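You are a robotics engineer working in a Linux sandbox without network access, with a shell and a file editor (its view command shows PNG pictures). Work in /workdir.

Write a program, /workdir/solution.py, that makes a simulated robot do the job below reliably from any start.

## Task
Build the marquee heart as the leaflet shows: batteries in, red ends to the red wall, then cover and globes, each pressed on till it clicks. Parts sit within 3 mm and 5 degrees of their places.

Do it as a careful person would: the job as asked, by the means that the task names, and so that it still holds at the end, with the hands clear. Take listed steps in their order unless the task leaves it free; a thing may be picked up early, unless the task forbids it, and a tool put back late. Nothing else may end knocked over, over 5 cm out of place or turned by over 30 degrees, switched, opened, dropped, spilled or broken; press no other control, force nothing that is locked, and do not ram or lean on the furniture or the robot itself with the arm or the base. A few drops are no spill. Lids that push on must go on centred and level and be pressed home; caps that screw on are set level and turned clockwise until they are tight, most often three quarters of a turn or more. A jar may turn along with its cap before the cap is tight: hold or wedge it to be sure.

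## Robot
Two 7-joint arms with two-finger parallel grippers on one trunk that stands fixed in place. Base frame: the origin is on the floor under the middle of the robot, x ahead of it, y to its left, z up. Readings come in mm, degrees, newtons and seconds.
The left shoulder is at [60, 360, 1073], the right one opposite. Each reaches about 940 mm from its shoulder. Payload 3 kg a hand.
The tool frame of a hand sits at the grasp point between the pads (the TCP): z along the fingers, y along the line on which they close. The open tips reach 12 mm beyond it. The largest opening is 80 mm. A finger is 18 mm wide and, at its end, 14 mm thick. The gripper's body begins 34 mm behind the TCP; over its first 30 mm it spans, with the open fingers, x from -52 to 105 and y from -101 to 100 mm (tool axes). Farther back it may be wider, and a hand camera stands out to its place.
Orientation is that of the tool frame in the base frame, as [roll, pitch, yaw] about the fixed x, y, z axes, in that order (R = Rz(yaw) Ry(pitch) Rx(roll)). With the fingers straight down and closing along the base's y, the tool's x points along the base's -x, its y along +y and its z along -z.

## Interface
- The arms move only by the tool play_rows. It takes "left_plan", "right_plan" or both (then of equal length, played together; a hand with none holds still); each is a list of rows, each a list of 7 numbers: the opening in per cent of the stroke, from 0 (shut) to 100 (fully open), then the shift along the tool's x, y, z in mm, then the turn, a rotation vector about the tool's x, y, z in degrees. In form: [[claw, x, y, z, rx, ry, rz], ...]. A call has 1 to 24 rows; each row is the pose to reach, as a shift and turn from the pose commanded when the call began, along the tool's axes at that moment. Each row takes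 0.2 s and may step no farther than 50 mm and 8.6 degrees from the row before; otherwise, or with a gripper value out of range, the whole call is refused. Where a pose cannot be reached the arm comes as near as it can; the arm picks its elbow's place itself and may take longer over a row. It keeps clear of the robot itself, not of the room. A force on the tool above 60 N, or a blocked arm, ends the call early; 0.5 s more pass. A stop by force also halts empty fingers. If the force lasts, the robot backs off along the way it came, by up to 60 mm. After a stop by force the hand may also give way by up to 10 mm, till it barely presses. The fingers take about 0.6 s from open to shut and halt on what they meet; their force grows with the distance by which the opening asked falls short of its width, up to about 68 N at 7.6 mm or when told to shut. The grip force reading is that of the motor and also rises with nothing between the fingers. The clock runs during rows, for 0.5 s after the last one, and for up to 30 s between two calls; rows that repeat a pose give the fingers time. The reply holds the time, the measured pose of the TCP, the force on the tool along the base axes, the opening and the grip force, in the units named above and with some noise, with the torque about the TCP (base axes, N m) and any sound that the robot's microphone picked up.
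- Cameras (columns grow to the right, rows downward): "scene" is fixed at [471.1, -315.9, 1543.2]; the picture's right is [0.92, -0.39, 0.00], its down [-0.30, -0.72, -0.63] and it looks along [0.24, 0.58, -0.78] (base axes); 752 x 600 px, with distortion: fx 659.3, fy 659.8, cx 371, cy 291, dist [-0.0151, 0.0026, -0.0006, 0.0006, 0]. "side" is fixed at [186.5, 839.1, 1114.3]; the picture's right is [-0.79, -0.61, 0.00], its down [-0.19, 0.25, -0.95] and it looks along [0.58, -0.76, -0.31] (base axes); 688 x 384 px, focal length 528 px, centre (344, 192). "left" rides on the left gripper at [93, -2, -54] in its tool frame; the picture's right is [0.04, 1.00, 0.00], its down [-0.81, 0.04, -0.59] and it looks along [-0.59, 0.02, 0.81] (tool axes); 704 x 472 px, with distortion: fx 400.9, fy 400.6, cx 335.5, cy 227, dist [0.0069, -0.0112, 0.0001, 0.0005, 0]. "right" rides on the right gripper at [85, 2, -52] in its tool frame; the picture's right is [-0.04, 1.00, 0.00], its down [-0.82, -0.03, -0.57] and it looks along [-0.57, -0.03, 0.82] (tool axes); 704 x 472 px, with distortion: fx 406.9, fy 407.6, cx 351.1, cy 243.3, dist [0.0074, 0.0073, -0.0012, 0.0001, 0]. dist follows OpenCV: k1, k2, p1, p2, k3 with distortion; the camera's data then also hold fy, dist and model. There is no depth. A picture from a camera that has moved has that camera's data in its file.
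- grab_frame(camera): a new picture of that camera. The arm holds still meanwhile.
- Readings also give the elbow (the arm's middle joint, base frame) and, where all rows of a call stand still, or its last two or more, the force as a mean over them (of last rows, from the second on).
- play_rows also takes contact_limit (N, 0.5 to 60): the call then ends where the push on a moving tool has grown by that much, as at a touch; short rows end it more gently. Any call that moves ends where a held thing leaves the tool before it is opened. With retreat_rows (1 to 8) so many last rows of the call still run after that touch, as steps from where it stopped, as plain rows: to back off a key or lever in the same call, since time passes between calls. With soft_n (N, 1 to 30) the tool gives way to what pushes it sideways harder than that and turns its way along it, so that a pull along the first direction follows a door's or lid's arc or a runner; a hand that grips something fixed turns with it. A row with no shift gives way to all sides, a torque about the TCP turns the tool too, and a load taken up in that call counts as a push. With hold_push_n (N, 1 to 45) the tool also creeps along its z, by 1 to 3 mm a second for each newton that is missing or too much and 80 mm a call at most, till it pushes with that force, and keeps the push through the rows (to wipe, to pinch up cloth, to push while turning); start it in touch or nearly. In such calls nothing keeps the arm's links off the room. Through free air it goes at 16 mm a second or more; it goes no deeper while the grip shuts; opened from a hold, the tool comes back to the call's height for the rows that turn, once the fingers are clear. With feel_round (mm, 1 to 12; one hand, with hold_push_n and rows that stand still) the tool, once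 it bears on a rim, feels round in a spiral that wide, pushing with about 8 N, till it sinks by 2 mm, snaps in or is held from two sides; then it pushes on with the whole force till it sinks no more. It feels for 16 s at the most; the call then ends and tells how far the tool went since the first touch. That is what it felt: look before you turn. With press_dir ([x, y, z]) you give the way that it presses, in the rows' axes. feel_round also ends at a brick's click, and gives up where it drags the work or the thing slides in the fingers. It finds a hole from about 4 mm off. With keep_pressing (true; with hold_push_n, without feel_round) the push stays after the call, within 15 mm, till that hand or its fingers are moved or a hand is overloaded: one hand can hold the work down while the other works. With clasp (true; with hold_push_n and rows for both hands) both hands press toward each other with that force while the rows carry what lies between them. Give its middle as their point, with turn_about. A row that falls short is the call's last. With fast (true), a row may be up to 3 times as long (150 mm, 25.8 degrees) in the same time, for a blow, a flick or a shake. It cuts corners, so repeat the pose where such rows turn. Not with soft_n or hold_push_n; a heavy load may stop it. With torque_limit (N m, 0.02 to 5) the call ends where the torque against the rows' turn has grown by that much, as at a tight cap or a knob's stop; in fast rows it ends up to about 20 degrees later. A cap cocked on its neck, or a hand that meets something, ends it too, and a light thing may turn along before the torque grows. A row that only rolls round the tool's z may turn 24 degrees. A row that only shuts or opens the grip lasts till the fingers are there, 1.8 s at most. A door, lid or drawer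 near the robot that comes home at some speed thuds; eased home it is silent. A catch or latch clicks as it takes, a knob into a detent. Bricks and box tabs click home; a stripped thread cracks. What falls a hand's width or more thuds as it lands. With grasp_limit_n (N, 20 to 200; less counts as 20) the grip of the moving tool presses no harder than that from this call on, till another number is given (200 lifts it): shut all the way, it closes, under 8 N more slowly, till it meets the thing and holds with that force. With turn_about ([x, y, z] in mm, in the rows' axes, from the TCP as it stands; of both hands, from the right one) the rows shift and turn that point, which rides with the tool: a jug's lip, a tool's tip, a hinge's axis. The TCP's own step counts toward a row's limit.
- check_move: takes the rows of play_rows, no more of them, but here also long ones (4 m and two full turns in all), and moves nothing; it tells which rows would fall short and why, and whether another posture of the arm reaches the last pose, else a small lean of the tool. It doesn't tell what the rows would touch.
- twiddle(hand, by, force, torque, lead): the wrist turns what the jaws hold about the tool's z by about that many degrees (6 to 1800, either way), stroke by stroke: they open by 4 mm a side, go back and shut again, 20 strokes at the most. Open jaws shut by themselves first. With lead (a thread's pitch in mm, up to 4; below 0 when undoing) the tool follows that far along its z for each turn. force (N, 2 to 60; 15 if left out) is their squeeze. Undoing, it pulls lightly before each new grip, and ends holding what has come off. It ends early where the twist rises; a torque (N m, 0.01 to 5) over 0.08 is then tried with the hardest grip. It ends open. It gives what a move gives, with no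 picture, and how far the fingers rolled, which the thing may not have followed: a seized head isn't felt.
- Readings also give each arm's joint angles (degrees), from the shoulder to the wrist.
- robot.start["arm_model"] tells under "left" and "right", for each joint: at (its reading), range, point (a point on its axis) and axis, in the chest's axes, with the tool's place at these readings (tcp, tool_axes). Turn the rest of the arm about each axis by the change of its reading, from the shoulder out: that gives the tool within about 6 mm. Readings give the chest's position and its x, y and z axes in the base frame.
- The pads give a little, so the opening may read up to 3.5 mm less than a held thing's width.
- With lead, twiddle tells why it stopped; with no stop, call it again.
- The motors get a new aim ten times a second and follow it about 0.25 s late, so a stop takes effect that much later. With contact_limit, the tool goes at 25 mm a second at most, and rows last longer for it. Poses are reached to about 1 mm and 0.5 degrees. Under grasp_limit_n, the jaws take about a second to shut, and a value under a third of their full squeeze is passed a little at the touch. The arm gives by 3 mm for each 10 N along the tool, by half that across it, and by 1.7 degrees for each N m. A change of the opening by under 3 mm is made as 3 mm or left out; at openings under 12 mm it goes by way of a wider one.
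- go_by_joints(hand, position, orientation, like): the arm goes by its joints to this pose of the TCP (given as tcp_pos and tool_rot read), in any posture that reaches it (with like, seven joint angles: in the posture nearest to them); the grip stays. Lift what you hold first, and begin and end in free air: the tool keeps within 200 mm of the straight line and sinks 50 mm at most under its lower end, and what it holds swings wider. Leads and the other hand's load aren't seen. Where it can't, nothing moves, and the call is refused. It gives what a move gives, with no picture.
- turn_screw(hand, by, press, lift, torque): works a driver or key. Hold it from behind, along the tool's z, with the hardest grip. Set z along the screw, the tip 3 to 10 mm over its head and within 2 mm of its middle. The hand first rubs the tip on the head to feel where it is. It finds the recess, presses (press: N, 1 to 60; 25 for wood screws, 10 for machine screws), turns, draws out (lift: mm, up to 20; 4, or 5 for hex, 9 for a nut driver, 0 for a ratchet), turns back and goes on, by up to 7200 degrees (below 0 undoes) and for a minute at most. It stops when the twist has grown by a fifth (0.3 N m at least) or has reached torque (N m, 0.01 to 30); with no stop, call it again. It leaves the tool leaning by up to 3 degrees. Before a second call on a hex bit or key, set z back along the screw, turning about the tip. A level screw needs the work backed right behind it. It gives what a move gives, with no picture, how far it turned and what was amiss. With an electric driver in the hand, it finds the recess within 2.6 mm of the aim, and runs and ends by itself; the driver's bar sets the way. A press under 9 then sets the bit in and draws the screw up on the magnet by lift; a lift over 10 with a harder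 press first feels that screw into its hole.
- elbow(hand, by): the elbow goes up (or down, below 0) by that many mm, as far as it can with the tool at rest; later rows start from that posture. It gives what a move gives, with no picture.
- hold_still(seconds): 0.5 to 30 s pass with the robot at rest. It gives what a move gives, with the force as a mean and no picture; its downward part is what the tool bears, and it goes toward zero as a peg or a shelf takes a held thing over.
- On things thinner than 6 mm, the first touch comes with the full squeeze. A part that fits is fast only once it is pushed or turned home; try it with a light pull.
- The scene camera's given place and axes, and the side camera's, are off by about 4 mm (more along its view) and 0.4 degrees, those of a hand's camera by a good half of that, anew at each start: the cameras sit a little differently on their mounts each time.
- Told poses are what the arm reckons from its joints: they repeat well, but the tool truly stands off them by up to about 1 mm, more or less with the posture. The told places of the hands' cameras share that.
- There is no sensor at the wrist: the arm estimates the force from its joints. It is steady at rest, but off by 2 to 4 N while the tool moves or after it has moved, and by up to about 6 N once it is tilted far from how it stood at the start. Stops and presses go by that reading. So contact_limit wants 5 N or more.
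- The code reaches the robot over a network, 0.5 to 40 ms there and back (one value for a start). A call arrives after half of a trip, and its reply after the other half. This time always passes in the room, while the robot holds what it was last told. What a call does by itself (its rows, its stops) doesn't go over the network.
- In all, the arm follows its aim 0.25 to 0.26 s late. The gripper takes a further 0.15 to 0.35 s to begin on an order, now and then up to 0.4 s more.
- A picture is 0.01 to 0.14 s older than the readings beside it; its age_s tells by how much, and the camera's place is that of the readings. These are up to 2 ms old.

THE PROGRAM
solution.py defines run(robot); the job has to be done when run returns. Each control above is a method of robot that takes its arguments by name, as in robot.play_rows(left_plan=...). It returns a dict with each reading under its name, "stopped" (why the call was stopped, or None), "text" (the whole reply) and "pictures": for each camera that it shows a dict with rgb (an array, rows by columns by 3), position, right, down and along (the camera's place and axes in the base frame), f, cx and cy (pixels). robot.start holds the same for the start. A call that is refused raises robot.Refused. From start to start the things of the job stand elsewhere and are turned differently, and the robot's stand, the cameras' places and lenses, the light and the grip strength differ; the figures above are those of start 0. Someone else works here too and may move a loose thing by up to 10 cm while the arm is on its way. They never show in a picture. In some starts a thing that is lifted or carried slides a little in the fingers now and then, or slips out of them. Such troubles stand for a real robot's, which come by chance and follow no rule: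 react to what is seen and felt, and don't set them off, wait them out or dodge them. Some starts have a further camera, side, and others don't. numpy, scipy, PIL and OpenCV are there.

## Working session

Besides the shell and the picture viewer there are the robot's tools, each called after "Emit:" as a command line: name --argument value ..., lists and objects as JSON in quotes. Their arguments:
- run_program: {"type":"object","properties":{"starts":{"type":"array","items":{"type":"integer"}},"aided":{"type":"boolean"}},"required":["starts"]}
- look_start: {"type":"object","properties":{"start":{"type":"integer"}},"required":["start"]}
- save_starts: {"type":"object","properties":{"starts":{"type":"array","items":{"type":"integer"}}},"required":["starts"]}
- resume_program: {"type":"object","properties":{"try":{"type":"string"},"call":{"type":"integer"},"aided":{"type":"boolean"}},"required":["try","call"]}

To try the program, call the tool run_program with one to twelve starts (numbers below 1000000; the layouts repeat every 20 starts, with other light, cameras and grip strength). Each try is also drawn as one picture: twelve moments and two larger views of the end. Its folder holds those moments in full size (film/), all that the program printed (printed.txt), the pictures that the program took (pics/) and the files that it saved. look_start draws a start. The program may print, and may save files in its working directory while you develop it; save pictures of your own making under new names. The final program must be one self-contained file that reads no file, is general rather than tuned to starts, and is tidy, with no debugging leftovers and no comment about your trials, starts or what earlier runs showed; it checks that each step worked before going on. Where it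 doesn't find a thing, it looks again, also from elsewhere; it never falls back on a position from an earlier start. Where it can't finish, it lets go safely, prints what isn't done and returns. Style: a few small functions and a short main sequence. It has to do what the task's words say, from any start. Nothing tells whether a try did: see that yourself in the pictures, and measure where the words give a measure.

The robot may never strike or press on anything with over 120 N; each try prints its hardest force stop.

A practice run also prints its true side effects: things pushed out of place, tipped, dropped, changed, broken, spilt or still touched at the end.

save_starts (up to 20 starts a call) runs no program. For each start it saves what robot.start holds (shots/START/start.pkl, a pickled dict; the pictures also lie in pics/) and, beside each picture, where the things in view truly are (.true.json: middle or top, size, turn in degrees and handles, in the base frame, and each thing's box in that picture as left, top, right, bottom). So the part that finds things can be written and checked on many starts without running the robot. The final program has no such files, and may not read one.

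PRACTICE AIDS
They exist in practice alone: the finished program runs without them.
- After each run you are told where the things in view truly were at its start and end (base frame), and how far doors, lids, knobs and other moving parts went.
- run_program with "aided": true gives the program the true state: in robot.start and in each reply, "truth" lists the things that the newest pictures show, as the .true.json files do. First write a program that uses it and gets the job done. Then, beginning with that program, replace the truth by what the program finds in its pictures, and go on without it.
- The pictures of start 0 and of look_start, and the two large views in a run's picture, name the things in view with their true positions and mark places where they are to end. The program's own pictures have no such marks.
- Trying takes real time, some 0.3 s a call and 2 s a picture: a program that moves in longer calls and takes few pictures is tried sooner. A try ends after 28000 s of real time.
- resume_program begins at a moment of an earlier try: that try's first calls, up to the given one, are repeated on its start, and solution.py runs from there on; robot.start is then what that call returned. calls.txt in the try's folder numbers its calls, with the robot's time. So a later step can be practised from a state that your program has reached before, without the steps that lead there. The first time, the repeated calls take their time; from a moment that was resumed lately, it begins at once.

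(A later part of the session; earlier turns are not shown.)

```bash
cd /workdir && ls && wc -l src/*.py && cat src/10_shapes.py src/20_view.py
```

```text
build.py
dev
ed.py
mont.py
pics
runs
shots
solution.py
src
start0
tmp
truth.py
  140 src/10_shapes.py
  189 src/20_view.py
  165 src/30_find.py
  159 src/40_arm.py
  125 src/50_plan.py
  395 src/60_job.py
 1173 total
"""Builds the marquee heart: two batteries, their cover, four white and four gold globes.

Lengths are in mm and angles in degrees; a frame is a 4 x 4 matrix. The hand cameras find each
thing by its colour and then fit its outline to the edges in the picture.
"""
from collections import namedtuple
from contextlib import suppress
from copy import copy
from dataclasses import dataclass
from itertools import permutations, product

import cv2
import numpy as np
from numpy.linalg import inv, norm
from scipy.ndimage import gaussian_filter1d
from scipy.spatial.transform import Rotation


class Miss(Exception):
    """A step did not work out; it may be tried again."""


# ---------------------------------------------------------------- frames and shapes

def frame_at(place=(0, 0, 0), yaw=0, pitch=0, roll=0):
    frame = np.eye(4)
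    frame[:3, :3] = Rotation.from_euler("xyz", [roll, pitch, yaw], degrees=True).as_matrix()
    frame[:3, 3] = place
    return frame


def hand_at(place, heading, lean):
    """A tool frame with its fingers down and its camera toward the heading, raised by the lean."""
    return frame_at(place, heading, -lean, 180)


def moved(frame, shift, turn=(0, 0, 0)):
    """The frame shifted, and turned about its own origin, in the base's axes."""
    result = frame.copy()
    result[:3, :3] = Rotation.from_rotvec(turn, degrees=True).as_matrix() @ frame[:3, :3]
    result[:3, 3] += shift
    return result


def raised(frame, height):
    return moved(frame, (0, 0, height))


def carry(frame, points):
    return np.asarray(points, float) @ frame[:3, :3].T + frame[:3, 3]


def bearing(vector):
    return np.degrees(np.arctan2(vector[1], vector[0]))


def wrapped(angle, middle=0):
    return (angle - middle + 180) % 360 + middle - 180


def turn_between(start, end):
    return Rotation.from_matrix(start[:3, :3].T @ end[:3, :3]).as_rotvec(degrees=True)


def ring(radius, count=40):
    angles = np.linspace(0, 2 * np.pi, count, endpoint=False)
    return radius * np.c_[np.cos(angles), np.sin(angles), 0 * angles]


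def lathe(*profile):
    return np.vstack([ring(radius) + (0, 0, z) for radius, z in profile])


def block(xs, ys, zs):
    return np.array(list(product(xs, ys, zs)), float)


# The kit at its nominal size; the cameras measure its true scale. The heart's frame lies on the
# table under its middle, with y toward the notch. A battery's x points to its red end. A globe's
# origin is the middle of its ball, with the neck along -z.
FLOOR, DISC_TOP, PEG_TOP, RIM_TOP = 11.3, 14.7, 24.1, 25.5
BALL, NECK, GLOBE_IN_HOLDER, BATTERY_ON_REST = 14.2, 24.0, 29.6, 14.3
LYING = 74  # the tilt of a globe that lies on its side
COVER_HALF = np.array([31.2, 27.25, 11.08])
BAYS = np.array([(0, 17.0, 22.1), (0, -10.4, 22.1)])
BAY_WALL = block([25.8], range(-15, 16, 3), [24])
COVER_SEAT = np.array([0, 3.3, FLOOR + COVER_HALF[2]])
SOCKETS = np.array([(0, -80, 0), (54.9, -27.95, 0), (102.45, 31.9, 0), (62.6, 85.85, 0),
                    (0, 58.5, 0), (-62.6, 85.85, 0), (-102.45, 31.9, 0), (-54.9, -27.95, 0)])
LOBE = [(62 + 68 * np.cos(a), 46 + 68 * np.sin(a), 0) for a in np.radians(range(-44, 156, 8))]
HEART_OUTLINE = np.vstack([[(0, -115, 0)], LOBE, np.array(LOBE)[::-1] * (-1, 1, 1)])

# A solid is a convex cloud of points. Its edge tells how light, redness and yellowness change
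# across its outline: one row for a change of known sign, several for any change.
Solid = namedtuple("Solid", "points edge")
TO_LIGHT, TO_PINK, FROM_YELLOW = [(1, 0, 0)], [(0, 1, 0)], [(0, 0.3, -1)]
ANY_EDGE, HUE_EDGE = np.eye(3), np.diag([0.25, 1, 0.7])
GLOBE = [lathe(*[(BALL * np.cos(a), BALL * np.sin(a)) for a in np.radians(range(-90, 91, 9))]),
         lathe((8, -11.5), (8, -NECK))]
GLOBES = ("white", "gold")
SOLIDS = {
    "battery": [Solid(lathe((6.77, -23.65), (6.77, 22.3))[:, ::-1], HUE_EDGE)],
    "cover": [Solid(block((-1, 1), (-1, 1), [1]) * COVER_HALF, ANY_EDGE),
              Solid(block((-1, 1), (-1, 1), (-1, 1)) * COVER_HALF, 0.8 * ANY_EDGE)],
    "white": [Solid(points, ANY_EDGE) for points in GLOBE],
    "gold": [Solid(points, ANY_EDGE) for points in GLOBE],
    "heart": [Solid(lathe((3.8, DISC_TOP), (3.8, PEG_TOP - 0.7), (3.1, PEG_TOP)) + socket, FROM_YELLOW)
              for socket in SOCKETS]
    + [Solid(lathe((10.33, FLOOR), (10.33, DISC_TOP)) + socket, TO_PINK) for socket in SOCKETS],
}


def fingers(opening):
    """The two fingers as convex clouds in the tool frame."""
    finger = np.vstack([block((-5, 5), (0, 14), [12]), block((-9.3, 9.3), (0, 14.5), [9.5]),
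                        block((-10.5, 10.5), (0, 19), [-6]), block((-12, 12), (12, 32), [-30])]) + (0, opening / 2, 0)
    return [finger, finger * (1, -1, 1)]


@dataclass(eq=False)
class Thing:
    kind: str
    frame: np.ndarray
    scale: float
    match: float = 0.0

    @property
    def place(self):
        return self.frame[:3, 3]

    def at(self, points):
        return carry(self.frame, self.scale * np.asarray(points, float))

    def clouds(self):
        return [self.at(solid.points) for solid in SOLIDS[self.kind]]

    def put(self, frame, scale=None):
        return Thing(self.kind, frame, scale or self.scale, self.match)


# ---------------------------------------------------------------- pictures

def sample(image, pixels, outside=0):
    flat = np.asarray(pixels, np.float32).reshape(-1, 2)
    rows = np.resize(flat, (len(flat) // 1000 + 1, 1000, 2))
    values = cv2.remap(image, rows, None, cv2.INTER_LINEAR, borderValue=outside)
    return values.reshape(-1, *image.shape[2:])[:len(flat)].reshape(pixels.shape[:-1] + image.shape[2:])


def colour_cast(rgb):
    """The commonest tint in a picture of the grey room."""
    pixels = rgb[::4, ::4].reshape(-1, 3) + 1.0
    pixels = pixels[(pixels.max(1) < 250) & (pixels.min(1) > 40)]
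    tints = np.log(pixels / pixels[:, 1:2])
    cast = np.median(tints, 0)
    for _ in range(3):
        cast = np.median(tints[np.argsort(norm(tints - cast, axis=1))[:len(tints) // 2]], 0)
    return np.exp(cast)


class View:
    """A picture from a hand camera, freed of its colour cast, with the camera's geometry."""

    def __init__(self, picture, shift, cast, hidden):
        axes = np.array([picture["right"], picture["down"], picture["along"]]).T
        self.axes = Rotation.from_matrix(axes).as_matrix()
        self.place = np.array(picture["position"]) + shift
        self.focal = np.array([picture["f"], picture.get("fy", picture["f"])])
        self.centre = np.array([picture["cx"], picture["cy"]])
        self.lens = picture.get("dist", np.zeros(5))
        self.size = np.array(picture["rgb"].shape[1::-1])
        rgb = np.minimum(picture["rgb"] / cast, 255 / cast.max()).astype(np.float32)
        r, g, b = cv2.split(cv2.GaussianBlur(rgb, (0, 0), 0.7) + 8)
        self.colour = cv2.merge([(r + g + b) / 3, r - g, g - b])
        self.light, self.red, self.yellow = g, np.log(r / g), np.log(g / b)
        self.free = np.ones(g.shape, np.float32)
        for cloud in hidden:
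            cv2.fillConvexPoly(self.free, cv2.convexHull(self.project(cloud).astype(np.int32)), 0)
        self.free = cv2.erode(self.free, np.ones((7, 7)), borderValue=0)

    def project(self, points):
        local = (points - self.place) @ self.axes
        x, y = np.moveaxis(np.clip(local[..., :2] / np.maximum(local[..., 2:], 1), -4, 4), -1, 0)
        k1, k2, p1, p2, k3 = self.lens
        r2 = np.minimum(x * x + y * y, 2.5)
        gain = 1 + r2 * (k1 + r2 * (k2 + r2 * k3)) + 2 * (p1 * y + p2 * x)
        return np.stack([x * gain + p2 * r2, y * gain + p1 * r2], -1) * self.focal + self.centre

    def within(self, frame):
        """The same view for points given in that frame."""
        view = copy(self)
        view.axes, view.place = frame[:3, :3].T @ self.axes, carry(inv(frame), self.place)
        return view

    def shows(self, points):
        return sample(self.free, self.project(points)) > 0.5

    def mask(self, name):
        red, yellow = self.red, self.yellow
        return {"pink": (red > 0.17) & (red - 0.7 * yellow > 0.17),
                "teal": red < -0.22,
                "gold": (yellow > 0.45) & (yellow > 1.8 * red),
                "white": (abs(red) < 0.13) & (abs(yellow) < 0.16)}[name].astype(np.float32)

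    def share(self, name, points):
        """How many of the points show this colour, of those that can be seen."""
        seen = self.shows(points)
        return (sample(self.mask(name), self.project(points)) * seen).sum(-1) / np.maximum(seen.sum(-1), 1)

    def grid(self, height, cell):
        """Points on a level plane under the camera."""
        span = np.arange(-1, 1, cell / (1.3 * (self.place[2] - height))) * 1.3 * (self.place[2] - height)
        middle = self.place + self.axes[:, 2] * (height - self.place[2]) / min(self.axes[2, 2], -0.6)
        xs = middle[0] + span
        return np.stack(np.meshgrid(xs[(xs > 330) & (xs < 1030)], middle[1] + span, height), -1)[:, :, 0]


# ---------------------------------------------------------------- fitting outlines to edges

def outline(view, cloud):
    """Points along the outline of a convex cloud, with their pixels and outward normals."""
    pixels = view.project(cloud)
    first = cv2.convexHull(pixels.astype(np.float32), returnPoints=False)[:, 0]
    second = np.roll(first, -1)
    sides = pixels[second] - pixels[first]
    lengths = norm(sides, axis=1) + 1e-9
    ends = np.cumsum(lengths)
    along = np.linspace(0, ends[-1], int(np.clip(ends[-1] / 3, 24, 400)), endpoint=False)
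    side = np.searchsorted(ends, along)
    back = ((ends[side] - along) / lengths[side])[:, None]
    points = cloud[first[side]] * back + cloud[second[side]] * (1 - back)
    return points, view.project(points), sides[side, ::-1] * (1, -1) / lengths[side, None]


def covered(pixels, edge_pixels, normals):
    return (pixels @ normals.T - (edge_pixels * normals).sum(1)).max(1) < 2


def nearest_edges(view, pixels, normals, edge, reach):
    """How far along each normal the best edge lies, and how strong it is."""
    steps = np.arange(-np.ceil(reach) - 2, np.ceil(reach) + 2.1, 0.5)
    lines = np.clip(pixels[:, None] + steps[:, None] * normals[:, None], 0, view.size - 1)
    slope = 2 * gaussian_filter1d(sample(view.colour, lines) @ np.transpose(edge), 1.6, axis=1, order=1)
    slope = slope[..., 0] if len(edge) == 1 else norm(slope, axis=2)
    before, here, after, steps = slope[:, 3:-5], slope[:, 4:-4], slope[:, 5:-3], steps[4:-4]
    peaks = np.where((here >= before) & (here >= after), np.maximum(here, 0), 0)
    best = np.arange(len(pixels)), (np.sqrt(peaks) / (1 + (steps / reach) ** 2)).argmax(1)
    bend = np.minimum(before[best] + after[best] - 2 * here[best], -1e-6)
    return steps[best[1]] + np.clip((before[best] - after[best]) / bend, -1, 1) / 4, peaks[best]


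def edge_samples(view, thing, solids, hidden, reach):
    """For each visible outline point: the point, its normal, the edge's pixel and its strength."""
    outlines = [outline(view, thing.at(solid.points)) for solid in solids]
    screens = [outline(view, cloud) for cloud in hidden]
    rows = [np.zeros((0, 8))]
    for i, (points, pixels, normals) in enumerate(outlines):
        seen = view.shows(points)
        others = [outlines[j] for j, solid in enumerate(solids)
                  if j < i or (j > i and solid.edge is solids[i].edge)]
        for other in others + screens if seen.any() else []:
            seen &= ~covered(pixels, *other[1:])
        if seen.any():
            points, pixels, normals = points[seen], pixels[seen], normals[seen]
            offsets, strengths = nearest_edges(view, pixels, normals, solids[i].edge, reach)
            rows.append(np.c_[points, normals, pixels + offsets[:, None] * normals, strengths])
    return np.vstack(rows)


def fit(views, guess, slack, reach, hidden=(), solids=None, first=0):
    """Moves the guess till its outline lies on edges; match is the share of it that does.

    slack: how far the guess may be off along and about the base's x, y and z, and in scale.
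    """
    def changed(change):
        return Thing(guess.kind, moved(guess.frame, change[:3], change[3:6]), guess.scale * (1 + change[6]))

    def misses(change):
        return np.concatenate([((view.project(changed(change).at(points)) - rows[:, 5:7]) * rows[:, 3:5]).sum(1)
                               for view, points, rows in zip(views, local, found)])

    change, stiffness = np.zeros(7) + first, np.diag(1 / np.maximum(slack, 1e-5) ** 2)
    pixels_per_mm = views[0].focal[0] / norm(guess.place - views[0].place)
    for window in np.geomspace(max(reach * pixels_per_mm, 3), 2.5, 5):
        thing = changed(change)
        found = [edge_samples(view, thing, solids or SOLIDS[guess.kind], hidden, window) for view in views]
        local = [carry(inv(thing.frame), rows[:, :3]) / thing.scale for rows in found]
        strengths = np.concatenate([rows[:, 7] for rows in found])
        if len(strengths) < 12:
            return Thing(guess.kind, guess.frame, guess.scale)
        start, errors = change, misses(change)
        slopes = np.array([misses(change + step) - errors for step in 1e-4 * np.eye(7)]).T / 1e-4
        for width in np.geomspace(window, window / 5, 6):
            left = errors + slopes @ (change - start)
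            weighted = slopes.T * (np.clip(strengths / 4, 0, 1) ** 2 / (1 + (left / width) ** 2) ** 2)
            change = change - np.linalg.solve(weighted @ slopes + stiffness, weighted @ left + stiffness @ change)
    thing = changed(change)
    thing.match = np.mean((abs(misses(change)) < 1.2) & (strengths > 1.5))
    return thing


def best_fit(views, guess, slack, reach, hidden=(), solids=None):
    """The best of several fits that begin a little apart, and tilted if the thing may be."""
    firsts = [0] + [np.r_[shift, 0, 0, 0, 0] for shift in ring(0.7 * reach, 4)]
    firsts += [np.r_[0, 0, 0, guess.frame[:3, :3] @ tilt, 0] for tilt in ring(2 * slack[4], 6) if slack[4] > 1]
    return max((fit(views, guess, slack, reach, hidden, solids, first) for first in firsts),
               key=lambda thing: thing.match - 0.01 * norm(turn_between(guess.frame, thing.frame)[:2]))


def camera_shift(views, opening):
    """How far the camera sits off its told place, from where it sees the dark pads (tool frame)."""
    def on_pads(points):
        return np.array([(points + (0, opening / 2, 0)) * (1, side, 1) for side in (1, -1)])

    def lightness(points):
        shifted = on_pads(points).reshape(-1, 3) - shifts[:, None]
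        return np.max([sample(np.log(view.light), view.project(shifted), 4.5) for view in views], 0).mean(1)

    shifts = block(*[np.arange(-10, 10.1, 0.8)] * 3)
    contrast = (lightness(block([9.2], (3, 5, 7), [10.5])) - lightness(block([9.2], (3, 5, 7), [8.5]))
                + lightness(block([9.2], [10.5], (3, 5, 7))) - lightness(block([9.2], (2, 5, 8.5), (3, 5, 7))))
    pads = Thing("pads", frame_at(-shifts[np.argmax(contrast - 0.01 * norm(shifts, axis=1))]), 1)
    solids = [Solid(pad, TO_LIGHT) for pad in on_pads(block((-9.2, 9.2), (0, 9.5), (-5, 9.55)))]
    ragged = [block((-11, 11), (-opening / 2 - 2, opening / 2 + 2), (-7, 13)), block((-12, -6), (-opening, opening), (-9, -4))]
    for reach in (2, 1):
        pads = fit(views, pads, (3, 3, 3, 0, 0, 0, 0), reach, [pads.at(cloud) for cloud in ragged], solids)
    return -pads.place
```

```bash
cd /workdir && cat src/30_find.py
```

```text
# ---------------------------------------------------------------- finding things

ON_TABLE = (10, 10, 0.7, 0, 0, 10, 0)


def peaks(score, least, spacing, count=12):
    top = (score >= cv2.dilate(score, np.ones((spacing, spacing)))) & (score > least)
    chosen = []
    for index in sorted(map(tuple, np.argwhere(top)), key=lambda index: -score[index]):
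        if len(chosen) < count and all(norm(np.subtract(index, other)) > spacing / 2 for other in chosen):
            chosen.append(index)
    return chosen


def search(view, mask, shape, height, cell, yaws, least):
    """Frames at which a level shape is filled by the mask and its surroundings are not."""
    grid = view.grid(height, cell)
    top = sample((2 * mask - 1) * view.free, view.project(grid))
    half = int(norm(shape, axis=1).max() / cell) + 6
    scores = []
    for yaw in yaws:
        inner = np.zeros((2 * half + 1, 2 * half + 1), np.float32)
        cv2.fillPoly(inner, [np.rint(carry(frame_at(yaw=yaw), shape)[:, :2] / cell + half).astype(np.int32)], 1)
        outer = cv2.dilate(inner, cv2.getStructuringElement(cv2.MORPH_ELLIPSE, (11, 11))) - inner
        kernel = 0.6 * inner / inner.sum() - 0.4 * outer / outer.sum()
        scores.append(cv2.filter2D(top, -1, kernel, borderType=cv2.BORDER_CONSTANT))
    best = np.argmax(scores, 0)
    return [frame_at(grid[index], yaws[best[index]]) for index in peaks(np.max(scores, 0), least, half)]


def rectangle(half_x, half_y):
    return np.array([(1, 1, 0), (-1, 1, 0), (-1, -1, 0), (1, -1, 0)]) * (half_x, half_y, 0)


def find_heart(view, table, scale, height_slack):
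    mask, shape = view.mask("pink"), (scale + 0.02) * HEART_OUTLINE
    frames = [frame for yaw in range(0, 360, 30)
              for frame in search(view, mask, shape, table + RIM_TOP, 5, range(yaw, yaw + 30, 6), 0.45)[:2]]
    hearts = [fit([view], Thing("heart", raised(frame, -RIM_TOP), scale), (15, 15, height_slack, 0, 0, 8, 0), 14)
              for frame in frames]
    hearts = [best_fit([view], heart, (15, 15, height_slack, 0, 0, 8, 0), 8) for heart in hearts if heart.match > 0.3]
    hearts = [heart for heart in hearts if heart.match > 0.5 and view.shows(heart.at(SOCKETS)).sum() > 4]
    return max(hearts, key=lambda heart: heart.match, default=None)


def red_wall_side(views, heart):
    """The heading from the bay to its red wall, in the heart's frame."""
    walls = {yaw: heart.at(carry(frame_at(yaw=yaw), BAY_WALL)) for yaw in (0, 180)}
    return max(walls, key=lambda yaw: sum(sample(view.red, view.project(walls[yaw])).mean() for view in views))


def red_end_shows(view, battery):
    red, teal = (sample(view.red, view.project(battery.at(ring(2.5) + (x, 0, 6)))).mean() for x in (17, -17))
    return red > 0.25 and teal < -0.1 and view.shows(battery.at([(-20, 0, 0), (20, 0, 0)])).all()


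def find_batteries(view, heart):
    height = heart.at((0, 0, BATTERY_ON_REST))[2] + 4
    frames = [raised(frame, -4) @ frame_at(yaw=yaw) @ frame_at((along, 0, 0)) for yaw in (0, 180) for along in (6, 14)
              for frame in search(view, view.mask("teal"), rectangle(16, 6.5), height, 1.5, range(0, 180, 10), 0.3)]
    found = [best_fit([view], Thing("battery", frame, heart.scale), ON_TABLE, 4) for frame in frames]
    return [battery for battery in found if red_end_shows(view, battery)]


def find_covers(view, heart):
    """The cover is as grey as the table, so it is known by four edges round a plain top."""
    grid = view.grid(heart.at(2 * COVER_HALF)[2], 1.5)
    pixels = view.project(grid)
    top = cv2.GaussianBlur(sample(np.log(view.light) + 2 * view.yellow, pixels), (0, 0), 1)
    slope = cv2.Sobel(top, -1, 1, 0) + 1j * cv2.Sobel(top, -1, 0, 1)
    edges = slope ** 2 / (abs(slope) ** 2 + 0.12 ** 2) * sample(view.free, pixels)
    plain = sample(view.mask("white") * view.free, pixels) * (1 - abs(edges))
    yaws, scores = range(0, 180, 6), []
    for yaw in yaws:
        spin = np.exp(-1j * np.radians(yaw))
        local = (np.arange(-32, 33) + 1j * np.arange(-32, 33)[:, None]) * 1.5 * spin / heart.scale
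        x, y = abs(local.real) - COVER_HALF[0], abs(local.imag) - COVER_HALF[1]
        sides, inside = np.exp(-x * x / 5) * (y < -2) - np.exp(-y * y / 5) * (x < -2), np.maximum(x, y) < -4
        scores.append(np.maximum(cv2.filter2D((edges * spin ** 2).real, -1, sides / abs(sides).sum()), 0)
                      * cv2.filter2D(plain, -1, inside / inside.sum()))
    best = np.argmax(scores, 0)
    frames = [frame_at(grid[index] - (0, 0, heart.scale * COVER_HALF[2]), yaws[best[index]] + turn)
              for index in peaks(np.max(scores, 0), 0.35, 25, 4) for turn in (0, 90)]
    return [best_fit([view], Thing("cover", frame, heart.scale), ON_TABLE, 3) for frame in frames]


def ball_rim(view, centres, radius, count=20):
    """Points round balls, as the camera sees them."""
    rays = centres - view.place
    across = np.cross(rays, view.axes[:, 1])
    upward = np.cross(rays, across)
    axes = np.stack([across, upward], -2)
    return centres[..., None, :] + ring(radius, count)[:, :2] @ (axes / norm(axes, axis=-1, keepdims=True))


def globe_colour(view, centre):
    inside = np.vstack([ball_rim(view, centre, radius) for radius in (4, 8, 11)])
    return next((name for name in ("gold", "white") if view.share(name, inside) > 0.7), None)


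def find_globes(view, heart):
    grid = view.grid(heart.at((0, 0, GLOBE_IN_HOLDER))[2], 2)
    likely = sample(np.maximum(view.mask("gold"), view.mask("white")) * view.free, view.project(grid)) > 0.5
    inner, outer = (view.project(ball_rim(view, grid[likely], heart.scale * BALL + step)) for step in (-2.5, 2))
    step = norm(sample(view.colour, inner) - sample(view.colour, outer), axis=-1)
    score = np.zeros(likely.shape, np.float32)
    score[likely] = (np.sqrt(np.clip(step / 50, 0, 1)) * sample(view.free, outer)).mean(1)
    found = []
    for index in peaks(score, 0.5, 11, 30):
        colour = globe_colour(view, grid[index])
        if colour:
            found.append(fit([view], Thing(colour, frame_at(grid[index]), heart.scale),
                             (10, 10, 8, 0, 0, 0, 0), 3, solids=SOLIDS[colour][:1]))
    return found


def find_in_hand(view, held):
    """The held part as it sits now, in the tool frame; it may have slid or tilted in the jaws."""
    solids = SOLIDS[held.kind][-1:] if held.kind == "cover" else None
    slid = best_fit([view], held, (0.5, 0.3, 0.8, 0, 0, 0, 0.03), 5, solids=solids)
    tilted = best_fit([view], slid.put(slid.frame, held.scale), (0.5, 0.3, 0.8, 3, 3, 3, 0.03), 2, solids=solids)
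    plain_to_see = norm(turn_between(slid.frame, tilted.frame)) > (5 if held.kind == "battery" else 2)
    seen = tilted if plain_to_see and tilted.match > slid.match + 0.08 else slid
    return seen.put(seen.frame, held.scale)


FINDERS = {"battery": find_batteries, "cover": find_covers, "white": find_globes, "gold": find_globes}
LEAST_MATCH = {"battery": 0.55, "cover": 0.62, "white": 0.78, "gold": 0.6}


def distinct(things):
    """The best match of each group of things that lie at one place."""
    kept = []
    for thing in sorted(things, key=lambda thing: -thing.match):
        if thing.match > LEAST_MATCH[thing.kind] and all(norm((thing.place - other.place)[:2]) > 12 for other in kept):
            kept.append(thing)
    return kept


def find_astray(view, heart, kind):
    """Parts of this kind at any height, and level or not."""
    found = [thing for lift in (-12, 0, 12, 24) for thing in FINDERS[kind](view, heart.put(raised(heart.frame, lift)))]
    return distinct(fit_freely([view], thing) for thing in found if thing.kind == kind)


def fit_freely(views, part):
    turn = 7 * (part.kind not in GLOBES)
    return best_fit(views, part, (8, 8, 8, turn, turn, turn, 0), 4, solids=SOLIDS[part.kind][:1 + (part.kind == "cover")])


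def how_it_lies(views, part, ray):
    """The place and tilt of a part first seen along that ray; a globe that shows no neck stands on it."""
    part = max((fit_freely(views, part.put(moved(part.frame, step * ray / norm(ray)))) for step in range(-20, 21, 5)),
               key=lambda part: part.match)
    if part.kind == "battery":
        return part.put(frame_at(part.place, bearing(part.frame[:, 0]), -np.degrees(np.arcsin(part.frame[2, 0]))))
    if part.kind in GLOBES:
        necks = [fit(views, part.put(frame_at(part.place, yaw, tilt)), (0, 0, 0, 10, 10, 10, 0), 2,
                     part.clouds()[:1], SOLIDS[part.kind][1:]) for yaw, tilt in product(range(0, 360, 10), (LYING, 105, 135))]
        neck = max(necks, key=lambda neck: neck.match)
        note("neck", neck)  #D
        return part.put(neck.frame) if neck.match > 0.8 else part
    return part
```

```bash
cd /workdir && cat src/40_arm.py src/50_plan.py
```

```text
# ---------------------------------------------------------------- an arm

FULL_OPEN, TIP, TIP_HALF = 80, 12, 8.7
EASY_POSTURE = [0, -15, -20, 130, -10, 42, -165]


class Link:
    """Calls the robot and counts the parts that were heard to click home and not to pop off."""

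    def __init__(self, robot):
        self.robot, self.clicks = robot, 0

    def call(self, name, **arguments):
        try:
            reply = getattr(self.robot, name)(**arguments)
        except self.robot.Refused as refusal:
            raise Miss(f"a move was refused: {refusal}") from refusal
        heard = str(reply.get("heard"))
        self.clicks += heard.count("snap") - heard.count("pop")
        return reply


class Arm:
    def __init__(self, link, side):
        self.link, self.side, self.reply = link, side, link.robot.start
        self.sign = 1 if side == "left" else -1
        self.shoulder = np.array(self.reply["chest position"]) + (60, 360 * self.sign, 0)
        self.opening, self.held = FULL_OPEN, None
        self.cast, self.shift = np.ones(3), np.zeros(3)

    def reading(self, name):
        return np.array(self.reply[f"{self.side}_{name}"], float)

    @property
    def tool(self):
        return frame_at(self.reading("tcp_pos"), *self.reading("tool_rot")[::-1])

    @property
    def push(self):
        return self.reading("wrist_force")[2]

    @property
    def wound_up(self):
        return abs(self.reading("joint angles")[0]) > 75

    def outward(self, place):
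        return bearing(place - self.shoulder)

    def twist(self, tool):
        """How far the wrist is wound up from where the camera points away from the shoulder."""
        return wrapped(self.sign * (bearing(tool[:, 0]) - self.outward(tool[:3, 3])), 135)

    def stretch(self, tool):
        """The distance from the shoulder to the wrist, which lies 88 mm off the tool's axis."""
        x, y, z = carry(inv(tool), self.shoulder)
        return np.hypot(np.hypot(x, y) - 88, z + 207)

    def play(self, frames, **limits):
        """Plays one row for each frame; tells whether they ran to their end."""
        tool = self.tool
        rows = [np.r_[100 * self.opening / FULL_OPEN, carry(inv(tool), frame[:3, 3]), turn_between(tool, frame)].tolist()
                for frame in frames]
        self.reply = self.link.call("play_rows", **{f"{self.side}_plan": rows}, **limits)
        return not self.reply["stopped"]

    def glide(self, goal, step=40, **limits):
        """Goes straight to the goal, turning the wrist the way round that it can turn."""
        start = self.tool
        spin = (self.sign * (self.twist(goal) - self.twist(start))
                + wrapped(self.outward(goal[:3, 3]) - self.outward(start[:3, 3])))
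        way, tilt = (goal - start)[:3, 3], start[:3, :3] @ turn_between(moved(start, 0, (0, 0, spin)), goal)
        count = int(max(norm(way) / step, (abs(spin) + norm(tilt)) / 7.5)) + 1
        frames = [moved(moved(start, part * way, part * tilt), 0, (0, 0, part * spin))
                  for part in np.arange(1, count + 1)[:20] / count]
        return self.play(frames, **limits) and (count <= 20 or self.glide(goal, step, **limits))

    def move(self, goal, step=40, **limits):
        if not self.glide(goal, step, **limits):
            raise Miss(f"the {self.side} hand was stopped: {self.reply['stopped']}")

    def settle(self, goal):
        """Moves to the goal and takes out what the arm is off by."""
        for _ in range(3):
            self.move(goal, 20)
            if norm((goal - self.tool)[:2, 3]) < 0.35 and norm(turn_between(self.tool, goal)) < 0.5:
                break
        if norm((goal - self.tool)[:3, 3]) > 2:
            raise Miss(f"the {self.side} hand falls short")

    def travel(self, goal, height):
        """Moves to the goal, crossing the table no lower than that height."""
        if self.tool[2, 3] < height - 3:
            self.move(raised(self.tool, height - self.tool[2, 3]), 20)
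        self.move(raised(goal, max(0, height - goal[2, 3])))
        if norm((goal - self.tool)[:2, 3]) > 20:
            raise Miss(f"the {self.side} hand falls short")
        if goal[2, 3] < height:
            self.move(goal, 20)

    def unwind(self):
        with suppress(Miss):
            self.reply = self.link.call("go_by_joints", hand=self.side, position=self.reading("tcp_pos").tolist(),
                                        orientation=self.reading("tool_rot").tolist(), like=EASY_POSTURE)
        note("** unwound", self.side, self.reading("joint angles"), self.reading("tcp_pos"))  #D

    def grip(self, opening):
        self.opening = min(opening, FULL_OPEN)
        self.play([self.tool])

    def let_go(self, gap):
        self.grip(self.reading("grip_width") + gap)
        self.held = None
        self.glide(raised(self.tool, 50), 8)

    def bear(self, newtons, sink=0):
        """Adds that much to the downward push, allowing for how the joints and the wrist give."""
        tool, axes = self.tool, frame_at(yaw=self.outward(self.tool[:3, 3]))[:3, :3]
        lever = norm((tool[:3, 3] - self.shoulder)[:2]) / 1000
        give = axes @ (0.21, 0, 0.7 * lever ** 2) + tool[:3, :3] @ ((0.15, 0.15, 0.3) * tool[2, :3])
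        return self.glide(moved(tool, -newtons * give - (0, 0, sink), 0.055 * lever * newtons * axes[:, 1]), 2.5)

    def press(self, most, lowest, clicks):
        """Pushes down harder step by step till the count of clicks reaches that number."""
        height = self.tool[2, 3]
        log, first = [], self.tool[:2, 3]  #D
        for _ in range(12):
            log.append(f"{self.tool[2, 3] - lowest - 2.5:.1f}/{self.push:.0f}")  #D
            missing, sunk, height = most - self.push, height - self.tool[2, 3], self.tool[2, 3]
            if self.link.clicks >= clicks or missing < 2 or height < lowest:
                break
            if not self.bear(min(missing, 7), min(sunk, 1)):
                break
        note("press", *log, "snap" if self.link.clicks >= clicks else "NOCLICK", "eased", self.tool[:2, 3] - first)  #D

    def ease_to(self, push):
        if self.push > push + 1:
            self.bear(push - self.push)

    def picture(self):
        self.reply = self.link.call("hold_still", seconds=0.5)
        return self.link.call("grab_frame", camera=self.side)["pictures"][self.side]

    def calibrate(self, stations):
        """Measures the camera's colour cast and true place on the way through these poses."""
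        casts, views = [], []
        for station in stations:
            self.move(station)
            picture = self.picture()
            casts.append(colour_cast(picture["rgb"]))
            views.append(View(picture, 0, casts[-1], []).within(self.tool))
        self.cast, self.shift = np.median(casts, 0), camera_shift(views, self.reading("grip_width"))
        note("shift", self.side, self.shift, [0], self.cast)  #D

    def look(self):
        picture = self.picture()
        hidden = [carry(self.tool, finger) for finger in fingers(self.reading("grip_width"))]
        return View(picture, self.tool[:3, :3] @ self.shift, self.cast, hidden)


# ---------------------------------------------------------------- planning grasps

# height: of the grasp point above the part's middle; turns: the headings at which the jaws fit the
# part; period: the turn after which the part looks the same; leans: the best first.
Grasp = namedtuple("Grasp", "height turns period leans")
GLOBE_GRASP = Grasp(4.9, range(0, 360, 15), 15, (20, 26, 31, 14))
GRASPS = {"battery": Grasp(8.2, (0, 180), 360, (0, 12, 22, -12)),
          "cover": Grasp(9.1, (0, 90, 180, 270), 180, (12, 22, 0, -12)),
          "white": GLOBE_GRASP, "gold": GLOBE_GRASP}
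Plan = namedtuple("Plan", "cost arm pick place")
UNFIT = 100  # the cost from which a plan is not safe to play
HAND = np.vstack([block((-17, 17), range(-100, 101, 10), [-34]),
                  block((-52, -40), range(-24, 25, 12), (-52, -70)),
                  block((80, 112), (-25, 0, 25), (-55, -88))])


def width_of(part, tool):
    return 2 * abs((np.vstack(part.clouds()) - part.place) @ tool[:3, 1]).max()


def hand_on(part, turn, lean):
    back = GRASPS[part.kind].height / max(np.cos(np.radians(lean)), 0.8)
    return part.frame @ hand_at((0, 0, 0), turn, lean) @ frame_at((0, 0, -back))


def fingertips_on(part, tool):
    """The tool, turned as it is, with the lowest part of its shut fingers on top of the part."""
    top = np.r_[part.place[:2], np.vstack(part.clouds())[:, 2].max()]
    return moved(tool, top - carry(tool, (-TIP_HALF * np.clip(6 * tool[2, 0], -0.85, 0.85), 0, TIP)))


class Relief:
    """How high things stand on the table, with a wall for the leaflet behind them."""

    CORNER = np.array([200, -1000])

    def __init__(self, heart, things, without=None):
        self.heights = np.full((2000, 1000), heart.place[2], np.float32)
        rim = heart.at(HEART_OUTLINE + (0, 0, RIM_TOP))
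        clouds = [np.vstack([a + ring(3), b + ring(3)]) for a, b in zip(rim, np.roll(rim, 1, 0))]
        clouds += [cloud for thing in [heart, *things] if thing is not without for cloud in thing.clouds()]
        clouds += [ring(27) + (*thing.place[:2], heart.at((0, 0, FLOOR))[2])
                   for thing in things if thing.kind in GLOBES]
        for cloud in sorted(clouds, key=lambda cloud: cloud[:, 2].max()):
            corners = cv2.convexHull(np.rint(cloud[:, :2] - self.CORNER).astype(np.int32))
            cv2.fillConvexPoly(self.heights, corners, cloud[:, 2].max())
        self.back, self.table = np.vstack(clouds)[:, 0].max() + 15, heart.place[2]

    def room(self, points):
        """The least height of the points above what is under them."""
        columns, rows = np.clip(points[:, :2] - self.CORNER, 0, (999, 1999)).astype(int).T
        return (points[:, 2] - np.maximum(self.heights[rows, columns], self.table + 2 * (points[:, 0] - self.back))).min()


def pose_cost(arm, tool, part, relief):
    """Grows as the arm nears the end of its reach or turn, or the hand nears other things."""
    twist, stretch, lean = arm.twist(tool), arm.stretch(tool), np.degrees(np.arccos(-tool[2, 2].round(6)))
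    if stretch > 730 or lean > 55:
        return 1e6
    cost = np.exp((stretch - 690) / 5) + np.exp((abs(twist - 135) - 155) / 4.5) + abs(twist - 15) / 90 + np.exp((lean - 42) / 2)
    width = width_of(part, tool) if part else 0
    for margin, weight in ((3, UNFIT), (8, 3)):
        finger = np.vstack([block((-x - margin, 0, x + margin), width / 2 + np.linspace(2, thick + margin, 4), [z])
                            for x, thick, z in ((6, 14, TIP), (9, 19, -6))])
        finger = carry(tool, np.vstack([finger, finger * (1, -1, 1)]))
        finger[:, 2] = np.maximum(finger[:, 2], relief.table + 2)
        cost += weight * (relief.room(finger) < 1)
    return cost + np.exp((1 - relief.room(carry(tool, HAND))) / 3 + 3)


def options(arms, thing, relief):
    """For each arm and way of holding the thing where it is: the least cost and its tool frame."""
    grasp, best = GRASPS[thing.kind], {}
    for arm, (rank, lean), turn in product(arms, enumerate(grasp.leans), grasp.turns):
        tool = hand_on(thing, turn, lean)
        key, cost = (arm, lean, turn % grasp.period), rank / 2 + pose_cost(arm, tool, thing, relief)
        if key not in best or cost < best[key][0]:
            best[key] = cost, tool
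    return best


def lined_up(part, goal):
    """The goal's frame, turned about its z to the like heading that is nearest to the part's."""
    period = 1e-6 if part.kind in GLOBES else GRASPS[part.kind].period
    return goal @ frame_at(yaw=period * round(bearing((inv(goal) @ part.frame)[:, 0]) / period))


def placing(arm, held, goal, relief):
    """The least cost at which a part, held so, comes to that place, and the tool frame for it."""
    tools = [goal.frame @ frame_at(yaw=turn) @ inv(held) for turn in range(0, 360, GRASPS[goal.kind].period)]
    costs = [pose_cost(arm, tool, goal, relief) for tool in tools]
    return min(costs), tools[np.argmin(costs)]


def pressing(arms, part, relief):
    """The arm and the tool frame that set the fingertips on the part as squarely as they can."""
    def cost(arm, tool):
        detour = norm((tool - arm.tool)[:3, 3]) / 200 + norm(turn_between(arm.tool, tool)) / 60
        return pose_cost(arm, raised(tool, 3), None, relief) + 60 * tool[2, 0] + detour

    return min(((arm, fingertips_on(part, hand_at(part.place, heading, lean)))
                for arm, heading, lean in product(arms, range(0, 360, 15), range(0, 33, 4))), key=lambda way: cost(*way))


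def joined(picks, places):
    return min((Plan(picks[key][0] + places[key][0], key[0], picks[key][1], places[key][1]) for key in picks),
               key=lambda plan: plan.cost)


def makeshifts(arms, part, goals, relief):
    """For each place of the fingers beside a fallen part, the best plan to lay it at one of the goals."""
    def plans(spot, awkward):
        for arm, turn, lean in product(arms, (0, 180), range(-40, 41, 10) if globe else (0, 20, -15)):
            tool = hand_on(part.put(spot), turn, lean)
            cost = awkward + abs(lean) / 10 + pose_cost(arm, tool, part, relief)
            for rank, goal in enumerate(goals if cost < 2 * UNFIT else [], 1):
                yield Plan(cost + 30 * rank + placing(arm, inv(tool) @ part.frame, goal, relief)[0], arm, tool, goal)

    globe = part.kind in GLOBES
    for turn, side in product(range(0, 180, 30 if globe else 90), (0, 1, -1)):
        aside = side * (19 if turn and not globe else 6)
        spot = frame_at(part.place, bearing(part.frame[:, 1]) + turn) @ frame_at((aside, 0, 0))
        yield from sorted(plans(spot, abs(aside) + abs(turn - 90) / 10), key=lambda plan: plan.cost)[:1]
```

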